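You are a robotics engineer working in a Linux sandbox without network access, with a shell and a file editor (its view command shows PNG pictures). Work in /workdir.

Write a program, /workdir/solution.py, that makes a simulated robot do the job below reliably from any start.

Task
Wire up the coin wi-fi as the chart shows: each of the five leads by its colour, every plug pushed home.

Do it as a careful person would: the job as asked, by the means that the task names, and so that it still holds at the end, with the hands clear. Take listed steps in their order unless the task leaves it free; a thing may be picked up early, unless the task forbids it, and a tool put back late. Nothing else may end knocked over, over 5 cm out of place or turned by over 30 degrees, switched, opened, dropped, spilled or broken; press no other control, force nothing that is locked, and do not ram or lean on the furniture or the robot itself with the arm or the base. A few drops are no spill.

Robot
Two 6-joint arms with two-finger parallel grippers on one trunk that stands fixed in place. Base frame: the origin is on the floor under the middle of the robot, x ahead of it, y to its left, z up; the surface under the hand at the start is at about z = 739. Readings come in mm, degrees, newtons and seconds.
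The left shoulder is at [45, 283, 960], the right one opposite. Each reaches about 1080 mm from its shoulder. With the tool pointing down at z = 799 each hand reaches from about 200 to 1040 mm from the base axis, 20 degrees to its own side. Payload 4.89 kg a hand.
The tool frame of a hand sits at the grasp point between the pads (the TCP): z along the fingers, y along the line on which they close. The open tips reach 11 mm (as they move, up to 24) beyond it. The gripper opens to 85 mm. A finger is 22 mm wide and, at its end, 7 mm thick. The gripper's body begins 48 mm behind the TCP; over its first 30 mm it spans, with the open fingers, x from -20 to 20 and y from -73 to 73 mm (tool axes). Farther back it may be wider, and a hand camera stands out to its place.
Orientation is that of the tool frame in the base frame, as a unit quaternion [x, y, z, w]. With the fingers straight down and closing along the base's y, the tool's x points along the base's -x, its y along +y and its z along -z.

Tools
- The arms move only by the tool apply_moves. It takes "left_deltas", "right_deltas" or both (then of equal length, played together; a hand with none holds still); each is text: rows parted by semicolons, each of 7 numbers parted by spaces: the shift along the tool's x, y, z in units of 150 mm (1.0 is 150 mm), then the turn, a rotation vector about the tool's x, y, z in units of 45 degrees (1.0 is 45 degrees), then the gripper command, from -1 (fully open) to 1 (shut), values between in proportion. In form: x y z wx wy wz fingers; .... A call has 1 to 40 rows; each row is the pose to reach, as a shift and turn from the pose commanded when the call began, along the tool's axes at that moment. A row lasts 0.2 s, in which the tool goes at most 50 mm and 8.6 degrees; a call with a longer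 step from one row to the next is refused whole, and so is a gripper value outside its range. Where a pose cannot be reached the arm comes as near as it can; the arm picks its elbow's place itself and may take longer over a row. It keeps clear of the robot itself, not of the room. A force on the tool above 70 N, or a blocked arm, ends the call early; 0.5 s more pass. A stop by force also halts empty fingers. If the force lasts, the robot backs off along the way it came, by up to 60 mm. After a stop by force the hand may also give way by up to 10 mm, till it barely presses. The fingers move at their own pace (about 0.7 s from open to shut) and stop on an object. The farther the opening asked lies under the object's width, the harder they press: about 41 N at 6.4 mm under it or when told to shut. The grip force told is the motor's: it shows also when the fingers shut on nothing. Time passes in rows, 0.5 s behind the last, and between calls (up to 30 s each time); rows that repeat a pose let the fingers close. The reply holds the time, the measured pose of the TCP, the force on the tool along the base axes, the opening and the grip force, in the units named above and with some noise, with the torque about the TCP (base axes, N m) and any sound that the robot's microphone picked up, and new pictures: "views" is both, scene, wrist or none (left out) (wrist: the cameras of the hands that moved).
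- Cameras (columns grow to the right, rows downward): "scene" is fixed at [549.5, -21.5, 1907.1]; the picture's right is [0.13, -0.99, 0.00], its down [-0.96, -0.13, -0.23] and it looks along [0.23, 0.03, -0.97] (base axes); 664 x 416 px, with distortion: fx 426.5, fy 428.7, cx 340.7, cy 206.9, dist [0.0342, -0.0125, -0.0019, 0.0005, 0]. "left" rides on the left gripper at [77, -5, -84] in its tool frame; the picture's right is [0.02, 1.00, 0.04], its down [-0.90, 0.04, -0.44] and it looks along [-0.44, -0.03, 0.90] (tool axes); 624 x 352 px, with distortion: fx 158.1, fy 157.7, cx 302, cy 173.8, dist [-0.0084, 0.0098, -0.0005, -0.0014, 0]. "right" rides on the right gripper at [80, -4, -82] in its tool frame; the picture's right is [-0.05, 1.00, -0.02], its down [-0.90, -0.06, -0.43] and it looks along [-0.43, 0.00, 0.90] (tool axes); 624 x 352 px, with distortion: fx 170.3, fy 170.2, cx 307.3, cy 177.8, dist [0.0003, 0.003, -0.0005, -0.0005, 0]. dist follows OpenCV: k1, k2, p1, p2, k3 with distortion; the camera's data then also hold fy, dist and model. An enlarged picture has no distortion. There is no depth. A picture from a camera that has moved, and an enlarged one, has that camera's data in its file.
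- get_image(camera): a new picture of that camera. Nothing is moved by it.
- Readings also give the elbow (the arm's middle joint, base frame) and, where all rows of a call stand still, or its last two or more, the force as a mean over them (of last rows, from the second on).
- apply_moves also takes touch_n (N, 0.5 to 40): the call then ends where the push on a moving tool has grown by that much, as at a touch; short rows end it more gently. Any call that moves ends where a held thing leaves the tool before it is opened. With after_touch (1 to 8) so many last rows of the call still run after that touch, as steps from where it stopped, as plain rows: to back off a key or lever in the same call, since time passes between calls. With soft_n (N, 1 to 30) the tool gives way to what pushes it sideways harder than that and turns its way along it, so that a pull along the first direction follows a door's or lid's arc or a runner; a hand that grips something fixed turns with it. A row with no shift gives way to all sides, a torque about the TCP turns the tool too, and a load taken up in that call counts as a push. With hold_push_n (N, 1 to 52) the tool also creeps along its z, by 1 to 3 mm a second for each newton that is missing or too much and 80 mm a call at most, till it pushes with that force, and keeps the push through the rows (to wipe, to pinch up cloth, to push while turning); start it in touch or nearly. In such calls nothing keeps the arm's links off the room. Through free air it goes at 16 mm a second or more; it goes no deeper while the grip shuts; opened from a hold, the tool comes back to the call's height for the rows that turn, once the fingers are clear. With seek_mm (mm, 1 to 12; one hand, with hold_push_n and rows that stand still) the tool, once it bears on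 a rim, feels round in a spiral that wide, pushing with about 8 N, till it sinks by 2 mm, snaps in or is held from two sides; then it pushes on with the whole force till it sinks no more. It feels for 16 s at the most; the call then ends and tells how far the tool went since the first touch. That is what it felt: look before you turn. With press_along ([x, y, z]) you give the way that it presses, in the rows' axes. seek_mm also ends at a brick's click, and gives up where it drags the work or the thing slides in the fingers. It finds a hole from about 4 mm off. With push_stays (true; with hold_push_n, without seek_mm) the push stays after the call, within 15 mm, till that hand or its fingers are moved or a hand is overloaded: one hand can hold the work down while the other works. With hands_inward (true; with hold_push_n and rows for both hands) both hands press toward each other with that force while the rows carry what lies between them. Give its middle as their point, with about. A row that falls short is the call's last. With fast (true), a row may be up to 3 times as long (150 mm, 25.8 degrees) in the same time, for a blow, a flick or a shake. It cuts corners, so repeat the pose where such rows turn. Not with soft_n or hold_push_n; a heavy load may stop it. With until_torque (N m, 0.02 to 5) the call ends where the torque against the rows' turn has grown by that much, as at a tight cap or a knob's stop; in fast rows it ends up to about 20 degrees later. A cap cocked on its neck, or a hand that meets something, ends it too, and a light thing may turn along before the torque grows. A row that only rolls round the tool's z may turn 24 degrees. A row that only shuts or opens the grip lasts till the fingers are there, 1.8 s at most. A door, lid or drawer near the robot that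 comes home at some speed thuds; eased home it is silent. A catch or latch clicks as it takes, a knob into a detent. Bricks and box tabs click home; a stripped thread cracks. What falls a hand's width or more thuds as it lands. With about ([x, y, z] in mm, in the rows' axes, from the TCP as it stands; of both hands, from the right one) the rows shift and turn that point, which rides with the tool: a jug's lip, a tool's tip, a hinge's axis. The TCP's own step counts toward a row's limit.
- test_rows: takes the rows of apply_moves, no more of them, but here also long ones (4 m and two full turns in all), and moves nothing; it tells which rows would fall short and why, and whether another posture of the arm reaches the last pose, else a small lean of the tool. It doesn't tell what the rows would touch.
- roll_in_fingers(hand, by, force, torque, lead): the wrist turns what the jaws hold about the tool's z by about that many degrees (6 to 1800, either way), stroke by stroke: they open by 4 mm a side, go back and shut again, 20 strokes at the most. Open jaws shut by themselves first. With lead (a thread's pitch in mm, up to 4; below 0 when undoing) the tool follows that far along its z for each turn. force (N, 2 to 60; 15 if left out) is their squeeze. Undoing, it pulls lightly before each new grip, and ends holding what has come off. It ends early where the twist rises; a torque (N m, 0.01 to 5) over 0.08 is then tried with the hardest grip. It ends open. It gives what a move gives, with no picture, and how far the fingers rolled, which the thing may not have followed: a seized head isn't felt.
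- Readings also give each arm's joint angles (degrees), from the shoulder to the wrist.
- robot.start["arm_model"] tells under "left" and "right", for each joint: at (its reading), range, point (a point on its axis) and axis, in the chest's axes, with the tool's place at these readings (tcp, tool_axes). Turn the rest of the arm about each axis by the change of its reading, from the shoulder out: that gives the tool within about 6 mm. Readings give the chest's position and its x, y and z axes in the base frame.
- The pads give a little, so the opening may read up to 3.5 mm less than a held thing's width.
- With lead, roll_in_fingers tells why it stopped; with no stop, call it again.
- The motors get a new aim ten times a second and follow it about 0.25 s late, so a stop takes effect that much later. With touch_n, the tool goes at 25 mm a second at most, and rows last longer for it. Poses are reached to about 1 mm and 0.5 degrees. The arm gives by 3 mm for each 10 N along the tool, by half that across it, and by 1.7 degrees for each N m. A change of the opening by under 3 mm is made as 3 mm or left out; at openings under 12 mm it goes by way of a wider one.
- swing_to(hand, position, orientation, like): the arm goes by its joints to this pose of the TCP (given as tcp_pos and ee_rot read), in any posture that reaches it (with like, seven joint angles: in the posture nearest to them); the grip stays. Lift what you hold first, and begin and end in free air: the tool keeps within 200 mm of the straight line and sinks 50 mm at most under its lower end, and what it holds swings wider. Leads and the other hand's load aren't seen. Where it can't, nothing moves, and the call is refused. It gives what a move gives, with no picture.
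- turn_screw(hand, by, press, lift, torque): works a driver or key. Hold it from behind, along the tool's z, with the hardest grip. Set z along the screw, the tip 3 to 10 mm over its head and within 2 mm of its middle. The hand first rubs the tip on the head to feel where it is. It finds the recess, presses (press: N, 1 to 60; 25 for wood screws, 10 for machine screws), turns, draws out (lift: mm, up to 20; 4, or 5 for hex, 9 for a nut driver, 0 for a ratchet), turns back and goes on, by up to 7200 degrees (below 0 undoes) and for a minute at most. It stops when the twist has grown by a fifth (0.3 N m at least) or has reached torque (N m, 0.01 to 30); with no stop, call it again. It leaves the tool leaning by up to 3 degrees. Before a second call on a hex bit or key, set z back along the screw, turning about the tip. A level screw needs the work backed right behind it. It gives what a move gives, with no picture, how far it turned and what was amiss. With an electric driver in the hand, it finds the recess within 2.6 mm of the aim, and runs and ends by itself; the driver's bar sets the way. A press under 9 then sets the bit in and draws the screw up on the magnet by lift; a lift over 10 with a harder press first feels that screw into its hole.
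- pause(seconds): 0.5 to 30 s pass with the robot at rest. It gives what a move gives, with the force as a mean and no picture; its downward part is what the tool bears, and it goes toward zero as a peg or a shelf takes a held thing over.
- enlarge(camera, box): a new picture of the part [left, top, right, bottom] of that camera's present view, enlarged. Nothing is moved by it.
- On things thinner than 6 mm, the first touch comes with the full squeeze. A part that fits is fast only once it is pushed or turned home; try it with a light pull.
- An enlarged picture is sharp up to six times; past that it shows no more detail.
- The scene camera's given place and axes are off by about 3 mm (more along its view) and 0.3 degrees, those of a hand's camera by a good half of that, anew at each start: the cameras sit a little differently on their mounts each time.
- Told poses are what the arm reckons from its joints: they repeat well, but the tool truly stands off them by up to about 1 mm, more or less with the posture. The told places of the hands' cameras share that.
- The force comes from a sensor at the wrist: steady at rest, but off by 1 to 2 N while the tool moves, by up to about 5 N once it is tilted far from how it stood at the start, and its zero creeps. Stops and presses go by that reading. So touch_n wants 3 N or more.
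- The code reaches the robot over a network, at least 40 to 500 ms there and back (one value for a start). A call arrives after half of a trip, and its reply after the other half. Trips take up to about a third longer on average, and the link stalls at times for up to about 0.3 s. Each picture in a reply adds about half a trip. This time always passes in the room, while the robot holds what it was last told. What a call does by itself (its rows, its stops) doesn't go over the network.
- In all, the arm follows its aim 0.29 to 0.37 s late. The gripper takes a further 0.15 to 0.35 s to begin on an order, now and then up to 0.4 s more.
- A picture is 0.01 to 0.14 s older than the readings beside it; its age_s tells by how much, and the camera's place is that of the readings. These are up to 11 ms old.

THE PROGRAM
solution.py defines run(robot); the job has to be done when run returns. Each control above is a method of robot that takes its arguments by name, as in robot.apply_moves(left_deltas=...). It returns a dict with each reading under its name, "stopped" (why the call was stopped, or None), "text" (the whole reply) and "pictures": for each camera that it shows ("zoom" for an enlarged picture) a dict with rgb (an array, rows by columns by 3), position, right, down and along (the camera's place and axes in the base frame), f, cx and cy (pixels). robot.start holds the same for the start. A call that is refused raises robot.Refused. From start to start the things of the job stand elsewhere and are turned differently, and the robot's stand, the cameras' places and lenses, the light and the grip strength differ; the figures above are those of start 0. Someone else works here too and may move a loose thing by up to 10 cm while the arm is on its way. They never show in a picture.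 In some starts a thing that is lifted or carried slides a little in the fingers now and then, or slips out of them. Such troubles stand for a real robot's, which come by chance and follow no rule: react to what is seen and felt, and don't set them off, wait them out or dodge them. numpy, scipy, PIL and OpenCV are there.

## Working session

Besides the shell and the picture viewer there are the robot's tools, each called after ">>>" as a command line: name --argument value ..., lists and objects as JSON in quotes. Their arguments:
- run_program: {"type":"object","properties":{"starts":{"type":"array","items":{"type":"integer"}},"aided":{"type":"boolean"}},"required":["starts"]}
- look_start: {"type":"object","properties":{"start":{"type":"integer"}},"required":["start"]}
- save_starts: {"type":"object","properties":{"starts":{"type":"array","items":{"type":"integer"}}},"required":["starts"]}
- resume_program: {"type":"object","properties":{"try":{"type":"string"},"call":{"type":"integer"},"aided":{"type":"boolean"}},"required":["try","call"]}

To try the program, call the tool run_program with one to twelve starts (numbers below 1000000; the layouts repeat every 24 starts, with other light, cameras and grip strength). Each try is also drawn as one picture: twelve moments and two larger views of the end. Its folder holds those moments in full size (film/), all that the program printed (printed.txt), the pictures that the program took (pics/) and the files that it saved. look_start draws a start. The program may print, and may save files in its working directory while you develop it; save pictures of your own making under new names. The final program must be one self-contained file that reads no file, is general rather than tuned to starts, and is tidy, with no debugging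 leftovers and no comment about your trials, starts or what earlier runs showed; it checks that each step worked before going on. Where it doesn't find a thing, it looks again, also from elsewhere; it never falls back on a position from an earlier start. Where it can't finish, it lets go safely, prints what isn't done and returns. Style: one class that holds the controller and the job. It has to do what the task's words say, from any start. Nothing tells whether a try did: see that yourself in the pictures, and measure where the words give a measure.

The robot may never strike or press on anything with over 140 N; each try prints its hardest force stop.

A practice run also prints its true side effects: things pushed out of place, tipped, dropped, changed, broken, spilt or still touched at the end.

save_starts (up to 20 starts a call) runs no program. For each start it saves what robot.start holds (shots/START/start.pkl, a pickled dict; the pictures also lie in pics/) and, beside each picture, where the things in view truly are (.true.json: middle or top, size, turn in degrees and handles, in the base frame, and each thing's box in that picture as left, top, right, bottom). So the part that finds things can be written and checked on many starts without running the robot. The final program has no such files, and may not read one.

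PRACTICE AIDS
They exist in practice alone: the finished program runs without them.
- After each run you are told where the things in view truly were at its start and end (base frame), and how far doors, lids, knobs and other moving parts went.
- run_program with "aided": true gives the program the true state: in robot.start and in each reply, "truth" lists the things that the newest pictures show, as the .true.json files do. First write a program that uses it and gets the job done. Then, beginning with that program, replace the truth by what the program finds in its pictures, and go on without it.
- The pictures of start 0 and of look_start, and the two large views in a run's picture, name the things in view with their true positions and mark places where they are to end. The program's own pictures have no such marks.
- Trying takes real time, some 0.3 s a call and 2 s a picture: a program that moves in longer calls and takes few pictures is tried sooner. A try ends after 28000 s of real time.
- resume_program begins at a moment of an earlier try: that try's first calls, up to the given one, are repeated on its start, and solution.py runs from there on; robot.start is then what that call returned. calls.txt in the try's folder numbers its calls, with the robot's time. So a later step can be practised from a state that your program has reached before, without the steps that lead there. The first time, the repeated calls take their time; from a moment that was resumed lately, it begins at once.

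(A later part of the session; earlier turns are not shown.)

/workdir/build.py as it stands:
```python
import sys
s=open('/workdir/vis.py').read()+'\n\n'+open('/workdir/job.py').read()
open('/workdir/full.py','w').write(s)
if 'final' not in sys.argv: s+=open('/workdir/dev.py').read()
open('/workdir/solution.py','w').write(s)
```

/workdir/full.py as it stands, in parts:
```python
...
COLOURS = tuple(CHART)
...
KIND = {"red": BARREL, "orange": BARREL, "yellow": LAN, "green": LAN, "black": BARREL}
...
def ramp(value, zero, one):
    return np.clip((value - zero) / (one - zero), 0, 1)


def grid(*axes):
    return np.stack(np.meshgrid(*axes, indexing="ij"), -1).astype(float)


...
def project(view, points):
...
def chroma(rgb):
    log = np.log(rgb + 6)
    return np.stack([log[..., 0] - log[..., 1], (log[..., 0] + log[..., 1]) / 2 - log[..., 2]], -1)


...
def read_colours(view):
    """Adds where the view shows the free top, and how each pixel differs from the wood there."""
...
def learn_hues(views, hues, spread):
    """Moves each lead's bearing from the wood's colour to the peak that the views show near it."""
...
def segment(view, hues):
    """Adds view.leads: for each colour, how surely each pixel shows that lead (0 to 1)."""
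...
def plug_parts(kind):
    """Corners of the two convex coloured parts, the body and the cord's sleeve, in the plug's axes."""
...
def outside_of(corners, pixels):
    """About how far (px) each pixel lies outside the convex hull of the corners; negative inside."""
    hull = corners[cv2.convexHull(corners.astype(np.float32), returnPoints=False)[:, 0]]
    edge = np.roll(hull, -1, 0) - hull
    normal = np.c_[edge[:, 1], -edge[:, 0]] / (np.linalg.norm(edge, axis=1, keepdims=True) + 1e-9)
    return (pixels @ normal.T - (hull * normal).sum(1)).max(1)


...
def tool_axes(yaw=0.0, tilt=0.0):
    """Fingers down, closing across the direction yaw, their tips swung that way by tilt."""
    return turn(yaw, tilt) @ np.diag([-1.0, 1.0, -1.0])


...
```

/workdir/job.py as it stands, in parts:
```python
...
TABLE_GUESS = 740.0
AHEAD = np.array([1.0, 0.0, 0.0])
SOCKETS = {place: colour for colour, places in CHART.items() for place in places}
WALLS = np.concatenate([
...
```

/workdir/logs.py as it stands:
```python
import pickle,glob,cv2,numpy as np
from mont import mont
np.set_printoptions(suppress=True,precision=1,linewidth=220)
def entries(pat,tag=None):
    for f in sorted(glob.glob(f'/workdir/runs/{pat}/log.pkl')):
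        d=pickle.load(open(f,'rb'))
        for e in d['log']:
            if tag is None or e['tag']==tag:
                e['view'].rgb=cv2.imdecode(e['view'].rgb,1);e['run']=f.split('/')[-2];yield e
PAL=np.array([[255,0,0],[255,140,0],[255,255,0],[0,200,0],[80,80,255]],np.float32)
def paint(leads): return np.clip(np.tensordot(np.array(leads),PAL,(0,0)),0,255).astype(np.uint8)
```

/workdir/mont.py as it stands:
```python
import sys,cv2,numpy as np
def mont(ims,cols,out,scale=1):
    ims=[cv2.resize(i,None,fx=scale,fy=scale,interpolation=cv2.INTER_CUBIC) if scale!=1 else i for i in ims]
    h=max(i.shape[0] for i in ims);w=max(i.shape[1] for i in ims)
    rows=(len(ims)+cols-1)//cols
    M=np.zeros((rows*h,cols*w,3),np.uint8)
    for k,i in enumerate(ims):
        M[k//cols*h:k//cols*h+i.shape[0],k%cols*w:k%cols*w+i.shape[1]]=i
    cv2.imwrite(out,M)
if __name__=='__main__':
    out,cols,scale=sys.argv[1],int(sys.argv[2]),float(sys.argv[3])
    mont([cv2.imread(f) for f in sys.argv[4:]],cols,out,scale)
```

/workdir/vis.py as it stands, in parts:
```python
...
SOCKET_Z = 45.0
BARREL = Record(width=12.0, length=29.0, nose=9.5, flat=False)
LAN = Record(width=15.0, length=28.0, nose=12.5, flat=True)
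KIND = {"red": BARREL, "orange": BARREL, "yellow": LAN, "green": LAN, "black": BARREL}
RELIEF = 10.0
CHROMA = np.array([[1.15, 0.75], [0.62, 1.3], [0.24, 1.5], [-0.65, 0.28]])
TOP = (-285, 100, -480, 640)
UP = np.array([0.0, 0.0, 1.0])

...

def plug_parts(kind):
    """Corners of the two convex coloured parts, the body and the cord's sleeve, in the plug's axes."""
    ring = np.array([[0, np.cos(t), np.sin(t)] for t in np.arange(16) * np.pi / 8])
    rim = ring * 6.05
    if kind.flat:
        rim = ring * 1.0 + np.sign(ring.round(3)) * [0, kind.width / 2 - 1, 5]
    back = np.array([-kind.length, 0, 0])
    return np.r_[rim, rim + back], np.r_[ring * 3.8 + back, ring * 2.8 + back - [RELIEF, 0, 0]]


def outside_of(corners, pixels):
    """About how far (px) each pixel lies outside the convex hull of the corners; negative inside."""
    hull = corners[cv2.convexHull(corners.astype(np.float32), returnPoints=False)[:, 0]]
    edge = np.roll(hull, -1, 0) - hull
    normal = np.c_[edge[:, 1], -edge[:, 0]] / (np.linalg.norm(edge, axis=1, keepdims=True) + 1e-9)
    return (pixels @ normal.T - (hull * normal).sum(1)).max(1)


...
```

View /workdir/v/a.png

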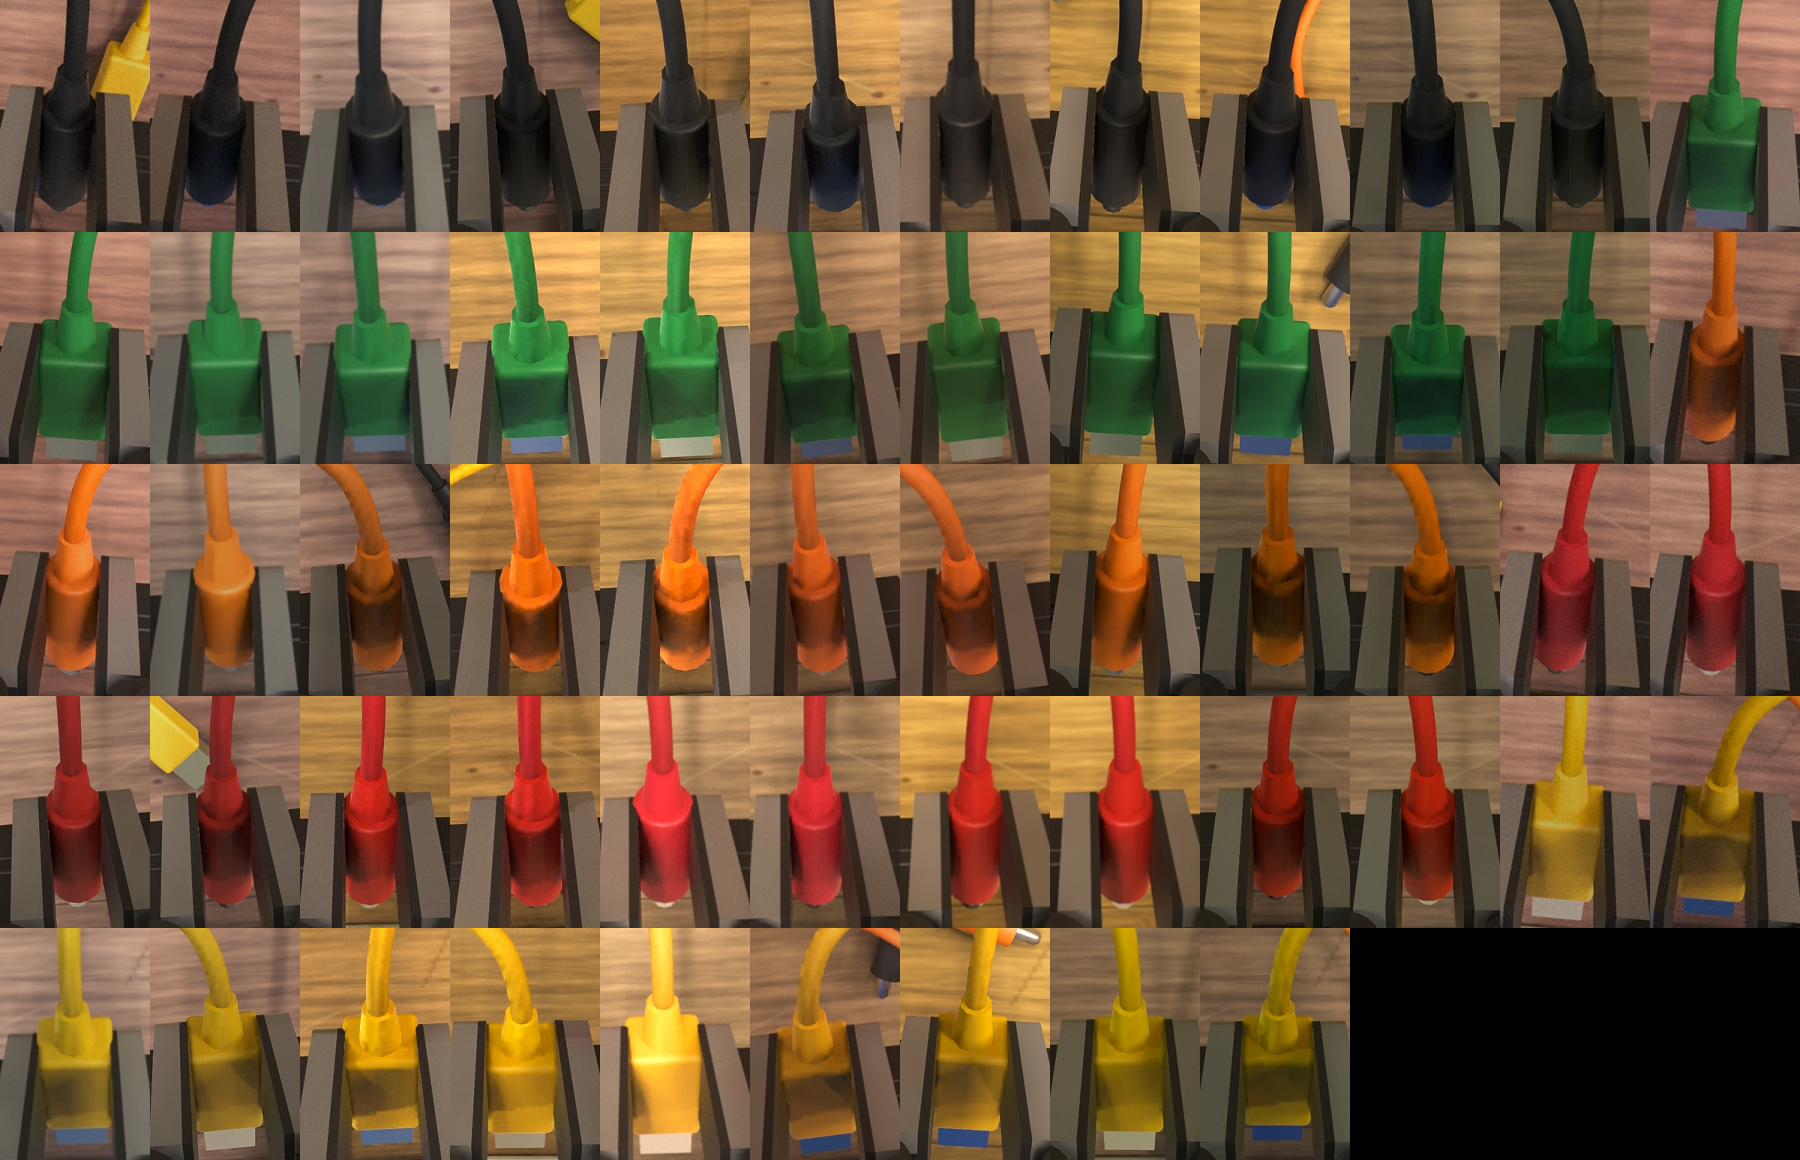

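```bash
cd /workdir && cat > hold.py <<'E'
from full import *

def fit_held(view, colour, hues, front, tilt):
    """Fits the held plug's outline in a view told in the tool frame, starting from how it was taken.
    Gives its front, the tool's tilt that makes it level, and a score (0 to 1)."""
    kind = KIND[colour]
    rgb = cv2.GaussianBlur(view.rgb.astype(np.float32), (0, 0), 0.8)
    wood = np.median(rgb[:len(rgb) // 5].reshape(-1, 3), 0)
    if colour == "black":
        own = ramp(np.log((rgb[..., :2].sum(2) + 6) / wood[:2].sum()), -0.1, -1.2)
    else:
        hue = np.radians(hues[COLOURS.index(colour)])
        offset = chroma(rgb) - chroma(wood)
        own = ramp(offset @ [np.sin(hue), np.cos(hue)] - 0.5 * abs(offset @ [np.cos(hue), -np.sin(hue)]), 0.1, 0.7)
    own = own.astype(np.float32)
    body, sleeve = plug_parts(kind)
    cord = np.r_[sleeve[16:] * [1, 0.8, 0.8], sleeve[16:] * [1, 1.2, 1.2] - [6, 0, 0]]
    pads = grid([-kind.length + 3, -4], [-12, 12], [-3, 3]).reshape(-1, 3)
    pivot = front - 18 * tool_axes(0, tilt)[0]
    fit = Record(front=front, tilt=tilt)
    for turns, reach in ((np.arange(-27, 28, 3.0), 7.0), (np.arange(-3, 3.1, 0.75), 1.0)):
        depth = (pivot - view.eye) @ view.axes[:, 2]
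        scale = depth / view.f[0]
        margin, tried = int(reach / scale), []
        padded = cv2.copyMakeBorder(own, *[400] * 4, cv2.BORDER_REPLICATE)
        for level in fit.tilt + turns:
            axes = tool_axes(0, level).T
            outlines = [project(view, (part + [18, 0, 0]) @ axes.T + pivot) for part in (body, sleeve, cord, pads)]
            low, high = np.r_[outlines[0], outlines[1]].min(0) - 8, np.r_[outlines[0], outlines[1]].max(0) + 8
            low, high = low.astype(int), high.astype(int)
            pixels = grid(np.arange(low[1], high[1], 1), np.arange(low[0], high[0], 1))[..., ::-1]
            out = [outside_of(outline, pixels.reshape(-1, 2)).reshape(pixels.shape[:2]) * scale for outline in outlines]
            edge = np.minimum(out[0], out[1])
            pattern = -edge * np.exp(-0.5 * (edge / 0.35) ** 2) * ramp(out[2], 0, 0.4)
            pattern *= np.where(out[3] < 0, 0.0 if colour == "black" else 0.25, 1)
            inner, outer = np.maximum(pattern, 0), np.maximum(-pattern, 0)
            pattern = (inner / inner.sum() - outer / outer.sum()).astype(np.float32)
            first, last = low + 400 - margin, high + 400 + margin
            match = cv2.matchTemplate(padded[first[1]:last[1], first[0]:last[0]], pattern, cv2.TM_CCORR)
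            _, score, _, at = cv2.minMaxLoc(match)
            tried.append((score - 0.002 * abs(level - tilt), score, level, np.subtract(at, margin) * scale))
        _, score, level, shift = max(tried, key=lambda each: each[0])
        sight = (pivot - view.eye) / np.linalg.norm(pivot - view.eye)
        shift = view.axes[:, :2] @ shift
        pivot = pivot + shift - sight * (shift @ sight)
        fit = Record(front=pivot + 18 * tool_axes(0, level)[0], tilt=level, score=score)
    view.own = own
    return fit
E
cat > t8.py <<'E'
from logs import *
from hold import *
import sys,time
ims=[];errs=[]
for e in entries(sys.argv[1],'check_hold'):
    v=e['view'];p,A=e['pose'];c=e['plug'].colour;h=e['held']
    t=Record(**{**vars(v),'eye':(v.eye-p)@A,'axes':A.T@v.axes})
    t0=time.time();f=fit_held(t,c,e['hues'],h.front,h.tilt)
    ax=tool_axes(0,f.tilt).T
    T=[x for x in e['truth'] if x['colour']==c];cen=p+A@(f.front-ax[:,0]*(13 if KIND[c].flat else 14.7))
    s=''
    if T:
        T=min(T,key=lambda x:np.linalg.norm(x['centre']-cen));now=np.degrees(np.arcsin((A@ax[:,0])[2]))
        s=f"err {cen-T['centre']} pitch err {-now-(90-T['tilt']):.1f}";errs.append(-now-(90-T['tilt']))
    print(e['run'][4:],e['call'],e['name'][0],c[0],f'{f.score:.2f}',(f.front-h.front)@ax,f'{f.tilt-h.tilt:.1f}',s, '' if len(ims) else (round(time.time()-t0,1), np.round(t.eye-e['mount'].eye,2), np.round(t.axes-e['mount'].axes,3).max()))
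    im=np.ascontiguousarray(v.rgb[:,:,::-1])
    for part in plug_parts(KIND[c]): cv2.polylines(im,[(cv2.convexHull(project(t,part@ax.T+f.front).astype(np.float32))*8).astype(np.int32)],True,(255,255,0),1,cv2.LINE_AA,3)
    ims.append(im[20:330,212:412])
print(np.mean(errs),np.std(errs))
mont(ims[::3][:18],9,'v/a.png',1)
E
python t8.py '010_*'
```

```text
start25 33 l y 0.69 [ 0.5 -2.1 -1. ] 5.2 err [-2.1 -2.5  0. ] pitch err 5.5 (0.3, array([-0.1, -0.4,  0.2]), np.float64(0.001))
start25 79 l b 0.39 [ 0.8 -2.1 -0. ] 3.8 err [-1.3 -2.8 -0.4] pitch err 4.5 
start25 104 l o 0.65 [ 0.9 -1.8 -0. ] 4.5 err [-1.5 -2.4  0.1] pitch err 4.4 
start25 129 l b 0.46 [ 0.2 -2.  -0.7] 3.0 err [-1.  -2.3 -1.7] pitch err 3.7 
start25 154 l r 0.63 [ 0.8 -1.3 -0.3] 4.5 err [-1.7 -2.3 -0. ] pitch err 5.2 
start25 179 l r 0.61 [ 0.8 -1.5 -0.3] 4.5 err [-1.2 -2.4 -0.5] pitch err 4.4 
start25 204 r o 0.64 [ 0.6 -0.2 -0.7] 5.2 err [-0.4  0.2 -1.6] pitch err 5.1 
start25 259 l y 0.70 [ 0.2 -1.5 -1.4] 5.2 err [-2.8 -2.4  0.5] pitch err 5.1 
start25 284 r g 0.63 [ 0.7  0.4 -0.5] 5.2 err [-1.5 -0.  -2.4] pitch err 5.4 
start25 309 r g 0.62 [ 0.8 -0.1 -0.5] 5.2 err [-0.9 -0.1 -1.5] pitch err 5.4 
start27 34 r o 0.69 [-0.1  0.6 -1.7] 4.5 err [1.5 0.1 1.1] pitch err 5.0 
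start27 61 r b 0.52 [ 0.1 -0.  -0.6] 2.2 err [ 2.8 -0.1 -0.3] pitch err 3.0 
start27 86 r y 0.67 [-0.2  0.5 -2.3] 5.2 err [-0.1  0.6  1.9] pitch err 5.3 
start27 111 l o 0.68 [ 0.2 -0.7 -0.8] 3.8 err [-1.9 -0.6  2.2] pitch err 4.1 
start27 136 l r 0.65 [ 0.7 -0.9 -0.2] 3.8 err [-1.7 -0.9  0.5] pitch err 3.7 
start27 160 l r 0.64 [ 0.9 -0.6  0.1] 3.8 err [-1.8 -0.3  0.8] pitch err 4.4 
start27 203 r g 0.66 [ 0.2  0.5 -1.4] 5.2 err [1.3 0.3 0.9] pitch err 5.3 
start27 282 r g 0.70 [-0.1  0.6 -1.8] 4.5 err [ 0.9  0.4 -0.2] pitch err 4.6 
start27 306 l b 0.37 [ 0.6 -1.2 -0.1] 3.0 err [-1.2 -1.1  0.6] pitch err 2.9 
start27 331 l y 0.71 [ 0.2 -0.8 -1.5] 5.2 err [-2.3 -0.4  1.4] pitch err 5.1 
start29 33 r b 0.44 [ 0.2  1.2 -0.7] 3.0 err [0.8 1.5 3. ] pitch err 3.0 
start29 60 r y 0.66 [-0.4  1.3 -2.2] 3.8 err [-0.9  1.3  3.5] pitch err 3.9 
start29 85 l y 0.65 [ 0.8 -1.9 -1.2] 7.5 err [-2.6 -2.   0.3] pitch err 4.4 
start29 110 l r 0.67 [ 0.9 -1.6  0. ] 4.5 err [-1.  -1.8  0.8] pitch err 5.2 
start29 135 r o 0.63 [ 0.7  1.5 -1. ] 6.8 err [0.7 1.9 2.4] pitch err 1.6 
start29 160 r g 0.67 [-0.2  1.3 -1.4] 3.0 err [0.  1.4 2.9] pitch err 2.8 
start29 185 r g 0.68 [ 0.1  1.4 -0.9] 3.0 err [-0.4  1.2  3.2] pitch err 3.8 
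start29 275 r o 0.49 [ 0.8  1.2 -1.3] 8.2 err [0.9 1.7 1.5] pitch err 2.0 
start29 300 r b 0.44 [0.6 1.3 0.1] 3.0 err [-0.1  1.5  2.8] pitch err 3.0 
start29 343 r r 0.66 [ 0.4  1.2 -0.3] 3.0 err [-0.4  1.5  3.3] pitch err 3.0 
start30 33 r g 0.63 [ 0.4 -2.6 -0.6] 4.5 err [-2.  -2.5 -1.2] pitch err 4.5 
start30 61 r o 0.56 [ 0.5 -2.5 -0.8] 5.2 err [-2.7 -1.8 -0.1] pitch err 5.1 
start30 86 l b 0.42 [ 0.4 -3.  -0.6] 3.0 err [ 0.5 -3.3  0.1] pitch err 3.9 
start30 111 l y 0.64 [ 0.8 -2.8 -1. ] 6.0 err [-1.1 -3.3  0.5] pitch err 6.2 
start30 150 r o 0.52 [ 0.7 -2.5  0.1] 3.8 err [-2.3 -3.   0.3] pitch err 3.9 
start30 175 r y 0.56 [ 0.3 -2.2 -1.2] 5.2 err [-3.3 -2.3 -0.2] pitch err 5.9 
start30 200 l r 0.68 [ 0.5 -2.7 -0.7] 3.8 err [ 0.3 -3.4  0.2] pitch err 3.5 
start30 224 r g 0.67 [ 0.5 -2.6 -0.8] 5.2 err [-2.2 -2.4 -1.4] pitch err 6.0 
start30 267 l r 0.63 [ 1.  -3.  -0.1] 4.5 err [-0.8 -2.8  1.6] pitch err 4.5 
start32 34 r b 0.47 [ 0.7 -1.  -0. ] 3.0 err [-0.9 -1.6  1.5] pitch err 3.0 
start32 61 l r 0.65 [ 0.7 -0.4 -0.2] 3.8 err [-0.6 -0.9  1.1] pitch err 3.6 
start32 86 l r 0.56 [ 0.7 -1.  -0.6] 4.5 err [-0.3 -0.7  0.2] pitch err 4.4 
start32 111 r b 0.47 [ 0.2 -0.9 -0.2] 1.5 err [-0.7 -1.2  1.2] pitch err 1.4 
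start32 136 r g 0.65 [ 0.1 -0.8 -1.2] 3.8 err [-1.9 -1.1  2.1] pitch err 4.3 
start32 179 r o 0.61 [ 0.4 -0.8 -0.6] 3.8 err [-1.5 -0.6  2.2] pitch err 3.5 
start32 204 r g 0.58 [-0.  -0.8 -1.1] 3.0 err [-2.  -1.5  1.9] pitch err 2.9 
start32 256 r y 0.60 [ 0.  -1.6 -1.9] 5.2 err [-2.5 -1.8  3.6] pitch err 5.4 
start42 32 r b 0.45 [0.5 0.8 0. ] 3.0 err [ 0.2  0.3 -0.6] pitch err 3.7 
start42 59 r b 0.44 [ 0.3  0.8 -0.5] 3.0 err [-0.   0.1 -1.9] pitch err 3.8 
start42 84 r o 0.72 [ 0.   0.8 -0.9] 3.0 err [-0.9  0.9 -1.2] pitch err 4.0 
start42 109 r r 0.68 [ 0.3  0.6 -0.8] 3.8 err [-0.7 -0.1  0.2] pitch err 3.7 
start42 152 r r 0.65 [ 0.5  0.9 -0.6] 4.5 err [-0.5  0.2 -0.1] pitch err 4.6 
start42 177 r g 0.67 [ 0.4  0.6 -1. ] 5.2 err [-1.4  0.1 -0.1] pitch err 4.1 
start42 202 r g 0.60 [ 0.4  0.3 -0.9] 4.5 err [-1.9  0.3 -0.4] pitch err 4.4 
start42 227 r y 0.74 [ 0.6  0.6 -0.5] 4.5 err [-0.6  0.  -1. ] pitch err 4.3 
start42 252 r o 0.69 [1.3 0.4 0.4] 5.2 err [-1.4  0.6  0.2] pitch err 4.1 
start42 295 r y 0.69 [-0.3  0.8 -2.5] 5.2 err [-2.8  0.4  0.1] pitch err 5.4 
4.188250675195894 1.0366721556860277
```

View /workdir/v/a.png

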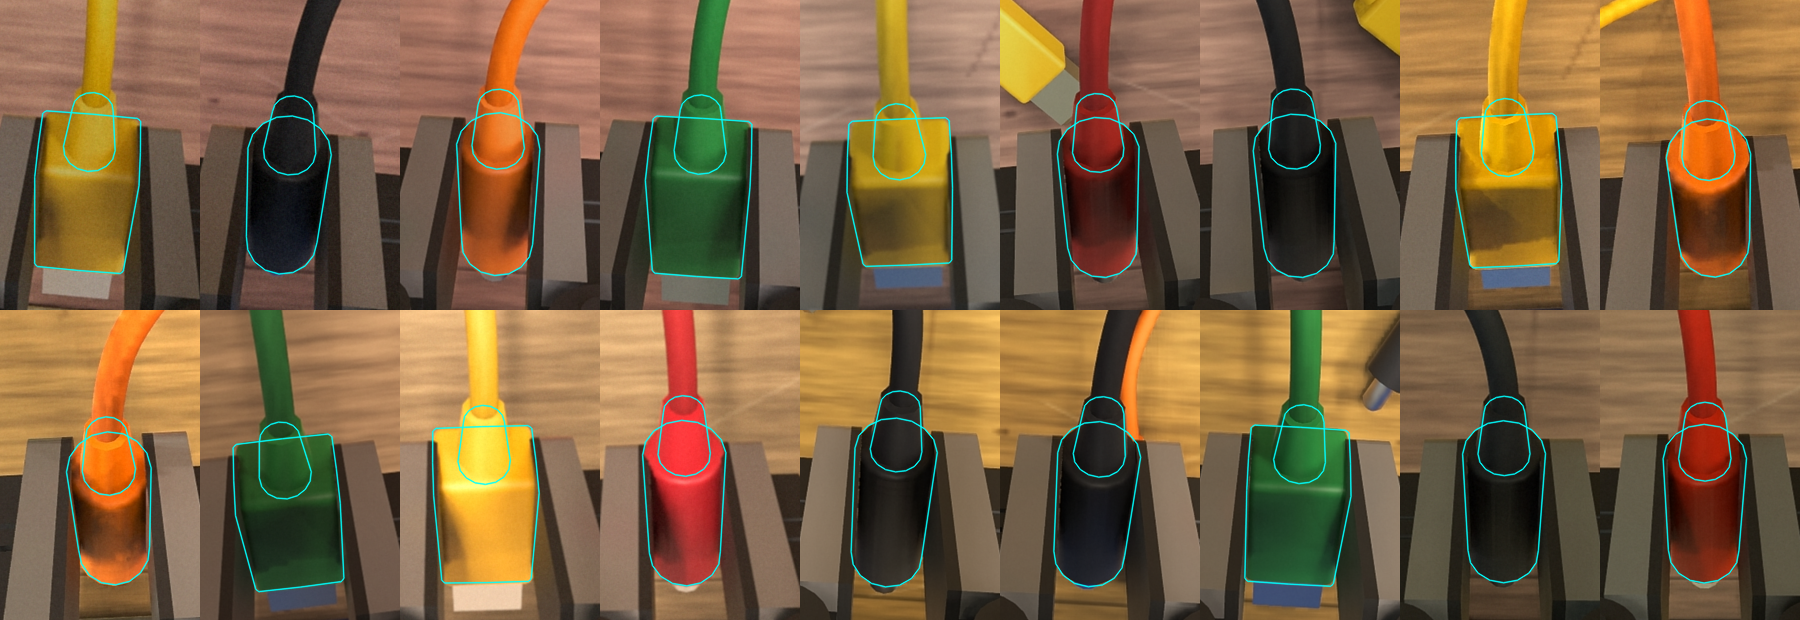

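```bash
cd /workdir && cat > t9.py <<'E'
from logs import *
import hold
from hold import *
src=open('hold.py').read().replace("((np.arange(-27, 28, 3.0), 7.0), (np.arange(-3, 3.1, 0.75), 1.0))","((np.zeros(1), 4.0),(np.zeros(1), 0.6))")
G={};exec(src,G)
D={0:[],1:[]}
for e in entries('010_*','check_hold'):
    v=e['view'];p,A=e['pose'];c=e['plug'].colour;h=e['held']
    t=Record(**{**vars(v),'eye':(v.eye-p)@A,'axes':A.T@v.axes})
    T=min([x for x in e['truth'] if x['colour']==c],key=lambda x:np.linalg.norm(x['centre']-p))
    now=np.degrees(np.arcsin((A@tool_axes(0,h.tilt).T[:,0])[2]))
    if c!='black': D[int(KIND[c].flat)].append((t,c,e['hues'],h.front,h.tilt+(90-T['tilt'])+now))
def parts(kind,q):
    bev,L,r0,r1,S,corner=q
    ring = np.array([[0, np.cos(t), np.sin(t)] for t in np.arange(16) * np.pi / 8])
    def rim(d): return ring*max(corner-d,0.01)+np.sign(ring.round(3))*[0,7.5-corner,6-corner] if kind.flat else ring*(6-d)
    X=np.array([1.,0,0])
    return np.concatenate([rim(d)-X*x for d,x in ((bev,0),(bev*.3,bev*.3),(0,bev),(0,L-bev),(bev*.3,L-bev*.3),(bev,L))]),np.r_[ring*r0-X*L,ring*r1-X*(L+S)]
for flat in (0,1):
    def sc(q):
        G['plug_parts']=lambda k:parts(k,q)
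        return np.mean([G['fit_held'](*a).score for a in D[flat][::2]])
    q=np.array([1.2,28. if flat else 29.,4.0,2.9,10.5,1.5]);b=sc(q)
    for st in (0.6,0.3):
        for it in range(2):
            for k in range(6 if flat else 5):
                for s in (st,-st):
                    while True:
                        r=q.copy();r[k]+=s*(0.4 if k in(2,3) else 1);v=sc(r)
                        if v>b+5e-4: q,b=r,v
                        else: break
    print(flat,q.round(2).tolist(),b)
E
time python t9.py
```

```text
0 [1.2, 28.7, 3.76, 2.9, 10.5, 1.5] 0.7108146150906881
1 [1.8, 28.0, 3.76, 2.9, 10.5, 1.8] 0.7162062923113505
real	0m24.363s
user	0m47.958s
sys	0m0.104s
```

```bash
cd /workdir && python - <<'E'
s=open('vis.py').read()
a=s.index('def plug_parts');b=s.index('def outside_of')
s=s[:a]+'''def plug_parts(kind):
    """Corners of the two convex coloured parts, the body and the cord's sleeve, in the plug's axes."""
    ring = np.array([[0, np.cos(t), np.sin(t)] for t in np.arange(16) * np.pi / 8])
    core = np.sign(ring.round(3)) * [0, kind.width / 2 - 1.8, 4.2] if kind.flat else ring * 4.2
    rounding = ((0.0, 0.1), (0.55, 1.25), (1.8, 1.8)) if kind.flat else ((0.0, 0.4), (0.4, 1.4), (1.4, 1.8))
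    body = [core + ring * radius - AHEAD * x for depth, radius in rounding for x in (depth, kind.length - depth)]
    return np.concatenate(body), np.r_[ring * 3.8 - AHEAD * kind.length, ring * 2.9 - AHEAD * (kind.length + RELIEF)]


'''+s[b:]
s=s.replace('RELIEF = 10.0','RELIEF = 10.5').replace('length=29.0, nose=9.5','length=28.5, nose=9.5').replace('UP = np.array([0.0, 0.0, 1.0])','AHEAD, LEFT, UP = np.eye(3)')
open('vis.py','w').write(s)
s=open('job.py').read().replace('AHEAD = np.array([1.0, 0.0, 0.0])\n','');open('job.py','w').write(s)
E
python build.py; python t8.py '010_*' | awk '{print $1,$3,$4,$5,$(NF)}' | paste - - - - 
```

```text
start25 l y 0.80 np.float64(0.001))	start25 l b 0.40 0.0	start25 l o 0.73 -0.9	start25 l b 0.52 -0.8
start25 l r 0.68 -0.1	start25 l r 0.68 -0.1	start25 r o 0.73 0.6	start25 l y 0.81 0.6
start25 r g 0.74 0.1	start25 r g 0.73 0.9	start27 r o 0.77 -0.3	start27 r b 0.58 -0.7
start27 r y 0.76 0.0	start27 l o 0.74 -0.4	start27 l r 0.74 -0.8	start27 l r 0.74 -0.1
start27 r g 0.75 0.0	start27 r g 0.76 -0.6	start27 l b 0.47 -1.6	start27 l y 0.81 -0.9
start29 r b 0.50 -1.5	start29 r y 0.74 -0.6	start29 l y 0.78 -0.1	start29 l r 0.76 0.7
start29 r o 0.68 -2.1	start29 r g 0.71 -2.5	start29 r g 0.73 -0.7	start29 r o 0.59 -1.8
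start29 r b 0.52 -0.8	start29 r r 0.74 -1.5	start30 r g 0.74 0.0	start30 r o 0.65 -0.1
start30 l b 0.47 -0.6	start30 l y 0.76 1.0	start30 r o 0.58 -0.6	start30 r y 0.66 1.4
start30 l r 0.75 -1.0	start30 r g 0.75 0.8	start30 l r 0.70 -0.8	start32 r b 0.56 -2.2
start32 l r 0.74 -0.9	start32 l r 0.66 -0.8	start32 r b 0.56 -2.4	start32 r g 0.72 -0.9
start32 r o 0.68 -1.8	start32 r g 0.67 -2.4	start32 r y 0.69 0.1	start42 r b 0.53 -0.8
start42 r b 0.52 -0.7	start42 r o 0.81 -0.5	start42 r r 0.78 -0.8	start42 r r 0.73 -0.6
start42 r g 0.76 -0.4	start42 r g 0.72 -0.1	start42 r y 0.84 -0.9	start42 r o 0.78 -0.4
start42 r y 0.80 0.9	-0.5354039145323174    0.8840209708442499		
```

```bash
cd /workdir && cat > show.py <<'E'
"""show.py run call,call,... : picture and segmentation of logged zooms"""
from logs import *
from full import *
import sys
ims=[]
for a in sys.argv[1:]:
    run,calls=a.split(':');calls=[int(c) for c in calls.split(',')]
    for e in entries(run):
        if e['call'] in calls:
            v=read_colours(e['view']);h=e['hues'] if e['name']=='scene' else learn_hues([v],e['hues'],5);segment(v,h)
            im=np.ascontiguousarray(v.rgb[:,:,::-1]);cv2.putText(im,f"{run} {e['call']} {e['tag']}",(3,14),0,0.5,(255,255,255),1)
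            s=paint(v.leads);s[~v.top]=70
            ims+=[im[:352,:624],s[:352,:624,::-1]]
mont(ims,4,'v/a.png',0.7)
E
grep -n "zoom" runs/010_start30/log.txt | tail -22 | awk '{print $2,$4,$5}' | tr '\n' ';'; echo; grep "zoom.*closely" runs/010_start25/log.txt | awk '{print $1}' | tr '\n' ' '; grep "zoom.*closely" runs/010_start32/log.txt | awk '{print $1}' | tr '\n' ' ';  grep "zoom.*closely" runs/010_start30/log.txt | awk '{print $1}' | tr '\n' ' '; grep "< survey" runs/010_start32/log.txt | sed -n 6,12p
```

```text
#237 scene survey;#238 scene survey;#240 left look_closely;#253 scene survey;#254 scene survey;#255 scene survey;#256 scene survey;#258 left look_closely;#267 left check_hold;#278 scene survey;#279 scene survey;#280 scene survey;#281 scene survey;#283 right look_closely;#285 scene survey;#286 scene survey;#287 scene survey;#288 scene survey;#290 right survey;#292 right survey;#295 left survey;#297 left survey;
#24 #52 #70 #95 #120 #145 #170 #195 #220 #232 #250 #275 #300 #25 #52 #77 #102 #127 #152 #170 #195 #230 #247 #282 #299 #316 #333 #350 #367 #384 #401 #418 #435 #452 #469 #486 #503 #24 #52 #77 #102 #127 #141 #166 #191 #216 #240 #258 #283 < survey o-130(-49,-39,20,0.37) o125(-34,21,10,0.57) g-50(-139,-72,40,0.94)
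< survey o-130(-50,-42,0,0.53) g-50(-139,-72,40,0.94)
< survey g-50(-142,-61,60,0.93)
< survey 
< survey o125(-6,-136,0,0.68) y50(-117,160,-50,0.70)
< survey 
< survey o125(-6,-136,0,0.64) y50(-116,160,-50,0.70)
```

```bash
cd /workdir && python show.py 010_start25:220,232,52,195 010_start30:127,283 010_start32:152,230,216,217
```

```text
(no output)
```

View /workdir/v/a.png

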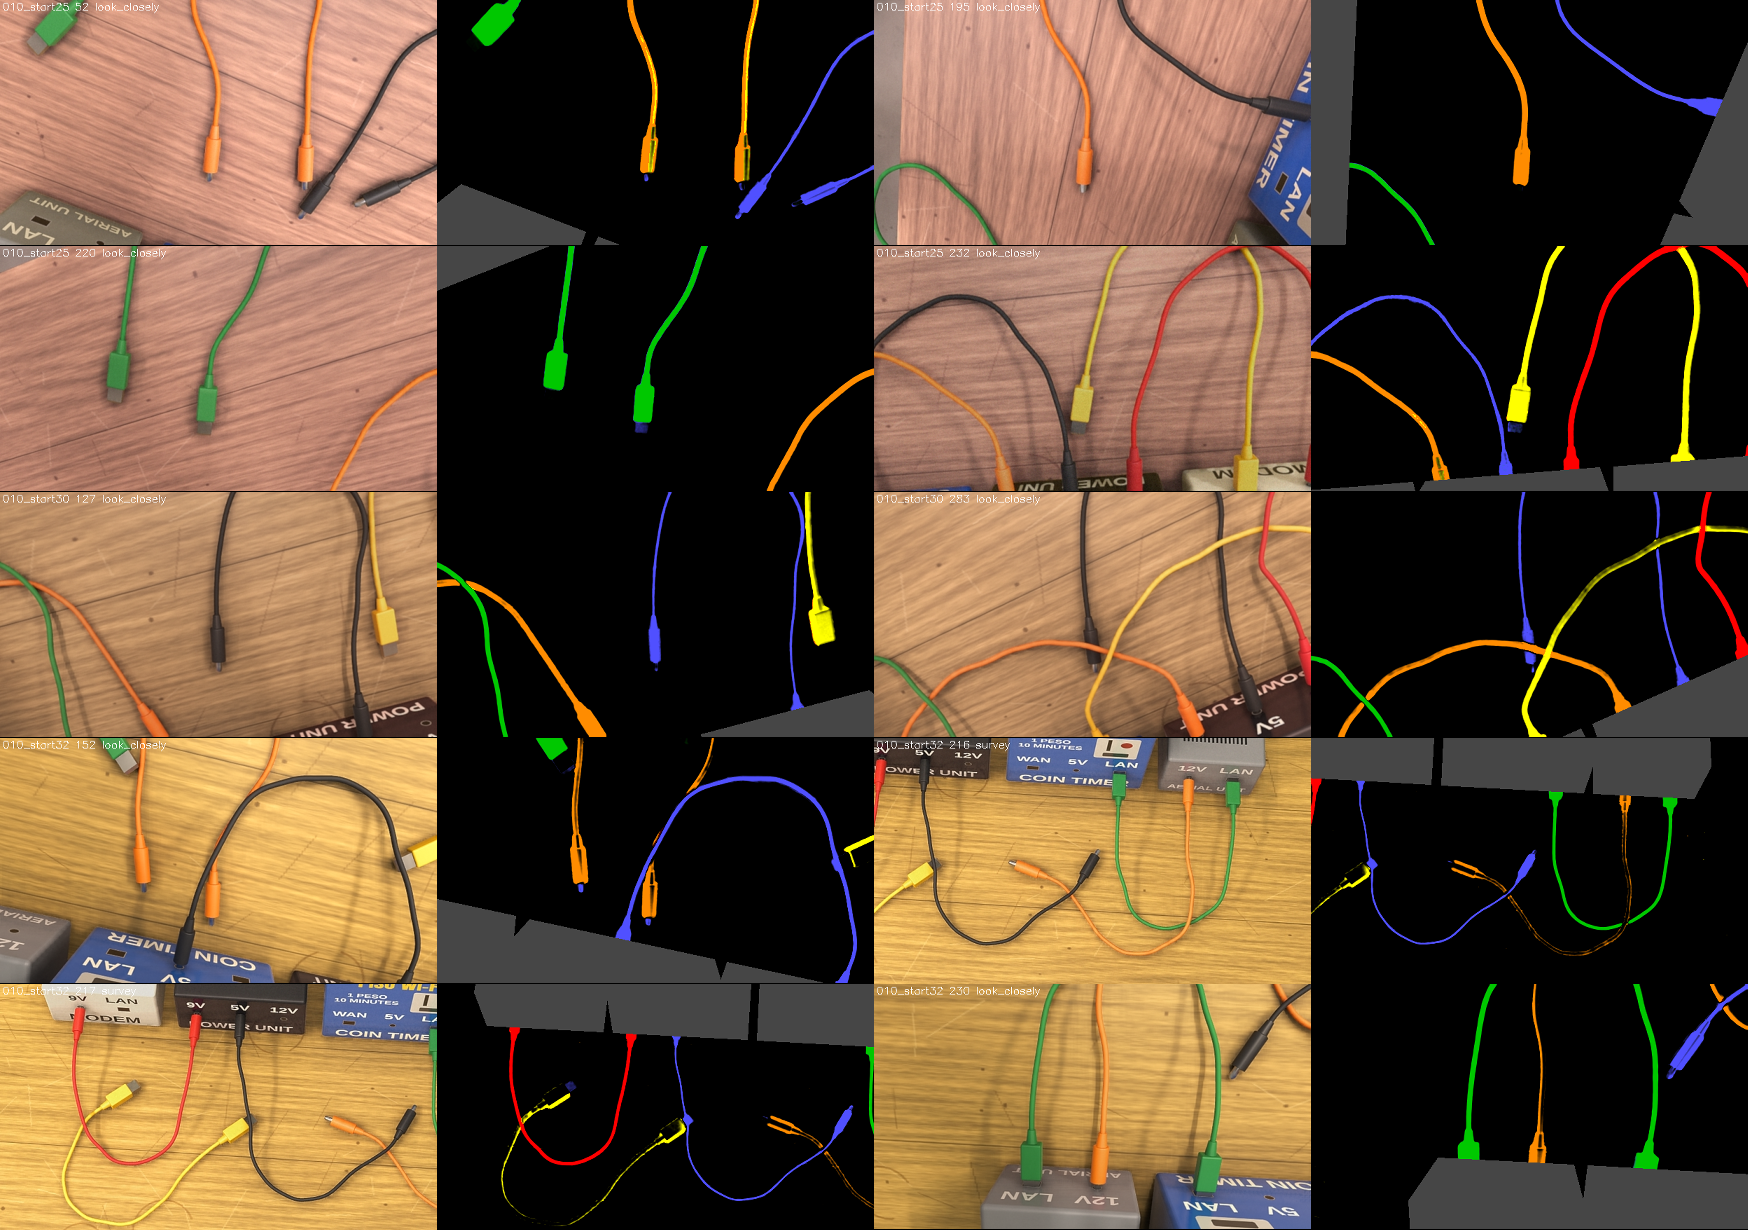

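```bash
cd /workdir && sed -n '/#219 /,/#227 /p' runs/010_start25/log.txt | cut -c1-170; sed -n '/#126 /,/#134 /p' runs/010_start30/log.txt | cut -c1-170; sed -n '/> tow/,/< tow/p' runs/010_start25/log.txt | cut -c1-170 | head -22; python - <<'E'
from logs import *
for e in entries('010_start30'):
    if e['call'] in (127,136,137): print(e['call'],[(t['centre'].round(),round(t['yaw'])) for t in e['truth'] if t['colour']=='black'])
E
grep -h "TOUCH" runs/010_*/log.txt | wc -l
```

```text
    #219 r t=480 p=[-170.7, -193.1, 244.7] ypr=[-19.9, 0.5, -0.1] F=[-0.1, 0.1, -0.2] w=23.6  
    #220 zoom right look_closely
  < look_closely [{colour=green place=[-142.3, -208.1, 6.4] yaw=-22.56 pitch=0.77 roll=0.96 score=0.93 socket=-50}, <v>]
  > pinch [right, [-165.5, -198.4, 26.7], M, 33.00] 
    #221 r t=482 p=[-208.9, -181.0, 147.8] ypr=[-22.8, 22.7, 0.1] F=[0.6, -0.0, 0.1] w=33.6  
    #222 r t=484 p=[-187.4, -189.6, 92.2] ypr=[-22.8, 22.6, 0.1] F=[0.6, -0.0, 0.3] w=33.6  
    #223 r t=488 p=[-166.4, -198.4, 36.8] ypr=[-22.8, 22.7, 0.1] F=[0.3, 0.3, 0.4] w=33.6  
  < pinch None
  #224 r t=489 p=[-166.6, -198.4, 36.7] ypr=[-22.8, 22.7, 0.1] F=[0.4, 0.3, 0.3] w=45.6  
  #225 r t=491 p=[-213.5, -178.7, 159.4] ypr=[-22.8, 22.7, 0.1] F=[0.9, -0.1, -0.2] w=45.6  
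< fetch False
> survey [] {'by_hand': False}
  #226 r t=494 p=[-611.6, -391.4, 310.2] ypr=[-11.4, -0.2, 0.1] F=[0.7, -0.0, -0.1] w=45.6  
  #227 zoom scene survey
    #126 r t=300 p=[-108.5, 83.5, 245.8] ypr=[-9.8, -0.3, -0.2] F=[-0.3, 0.4, -0.4] w=23.8  
    #127 zoom right look_closely
  < look_closely [{colour=black place=[-84.0, 75.6, 6.0] yaw=-12.40 pitch=0.00 roll=0.00 score=0.65 socket=0}, <v>]
  > pinch [right, [-108.5, 81.0, 26.7], M, 30.00] 
    #128 r t=303 p=[-157.1, 91.6, 144.9] ypr=[-12.1, 21.8, -0.3] F=[1.1, -0.2, -1.0] w=30.4  
    #129 r t=304 p=[-135.4, 86.9, 89.1] ypr=[-12.0, 21.7, -0.4] F=[1.1, -0.5, -0.3] w=30.4  
    #130 r t=308 p=[-113.7, 82.2, 33.1] ypr=[-12.0, 21.8, -0.2] F=[0.6, 0.1, -0.9] w=30.4  
    #131 r t=309 p=[-114.0, 82.2, 34.3] ypr=[-12.0, 21.8, -0.2] F=[0.4, -0.3, -1.2] w=30.4  
    #132 r t=311 p=[-114.1, 82.3, 36.4] ypr=[-12.0, 21.8, -0.2] F=[-0.8, -0.5, 3.0] w=0.0  
  < pinch 0.00
  #133 r t=314 p=[-114.2, 82.2, 36.5] ypr=[-12.0, 21.8, -0.2] F=[0.7, -0.2, -1.5] w=12.1  
  #134 r t=316 p=[-162.2, 92.9, 160.3] ypr=[-12.0, 21.8, -0.4] F=[1.4, -0.0, -1.4] w=12.1  
  > tow [right, {colour=orange place=[-81.6, -67.6, 6.2] yaw=16.55 pitch=0.22 roll=0.00 score=0.64 socket=-130}, <v>] 
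    > pinch [right, [-185.2, -121.8, 24.3], M, 19.00] 
      #53 r t=98 p=[-185.4, -122.5, 154.5] ypr=[40.3, 0.2, -0.1] F=[0.1, 0.9, -0.3] w=18.8  
      #54 r t=100 p=[-185.1, -122.2, 94.1] ypr=[40.1, -0.1, -0.1] F=[0.2, 0.7, -0.4] w=18.8  
      #55 r t=103 p=[-185.1, -122.4, 33.2] ypr=[40.1, 0.1, -0.1] F=[0.3, 0.4, 0.2] w=18.8  
      #56 r t=105 p=[-184.6, -122.4, 27.6] ypr=[40.1, -0.0, 0.0] F=[-0.2, 0.2, 0.5] w=18.8  row 7 (right hand): TOUCH
      #57 r t=106 p=[-184.8, -122.3, 28.5] ypr=[40.1, 0.1, -0.1] F=[0.2, 0.2, 0.3] w=18.8  
      #58 r t=108 p=[-184.8, -122.3, 28.5] ypr=[40.1, 0.1, -0.1] F=[0.2, 0.1, 0.2] w=2.8  
    < pinch 2.80
    > free_spot [{colour=orange place=[-81.6, -67.6, 6.2] yaw=16.55 pitch=0.22 roll=0.00 score=0.64 socket=-130}, 119, [-148.7, -87.5, 6.2]] 
    < free_spot [-130.0, -87.5, 6.0]
    #59 r t=110 p=[-212.0, -144.8, 32.7] ypr=[40.6, 0.1, -0.1] F=[0.1, 0.7, -0.7] w=2.8  
    #60 r t=113 p=[-219.6, -87.4, 40.0] ypr=[-0.1, -0.0, 0.0] F=[0.6, 0.1, -0.1] w=2.8  
    #61 r t=116 p=[-249.1, -87.5, 28.8] ypr=[-0.1, -0.0, 0.0] F=[0.8, 0.0, 0.2] w=2.8  
    #62 r t=117 p=[-249.2, -87.6, 28.8] ypr=[-0.1, -0.0, 0.0] F=[0.6, 0.5, -0.3] w=14.8  
    #63 r t=119 p=[-249.7, -87.6, 169.9] ypr=[-0.1, -0.0, 0.0] F=[0.4, 0.1, -0.6] w=14.8  
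  < tow True
  > tow [left, {colour=yellow place=[-57.0, 186.1, 7.2] yaw=-13.64 pitch=1.05 roll=6.40 score=0.95 socket=50}, <v>] 
    > pinch [left, [-89.1, 193.9, 24.3], M, 29.00] 
      #233 l t=502 p=[-88.5, 192.5, 154.5] ypr=[-13.5, -0.2, 0.2] F=[1.0, -0.3, -0.3] w=28.8  
      #234 l t=504 p=[-88.5, 192.4, 94.8] ypr=[-13.5, -0.2, 0.2] F=[0.5, -0.7, 0.5] w=28.8  
      #235 l t=507 p=[-87.9, 192.7, 34.8] ypr=[-13.5, -0.1, 0.2] F=[1.4, -0.4, 1.7] w=28.8  
127 [(array([-17., 177.,  47.]), 1), (array([-96.,  81.,   8.]), -13)]
136 [(array([-17., 178.,  46.]), 0), (array([-95.,  79.,   7.]), -16)]
137 [(array([-17., 178.,  46.]), 0), (array([-95.,  79.,   7.]), -16)]
72
```

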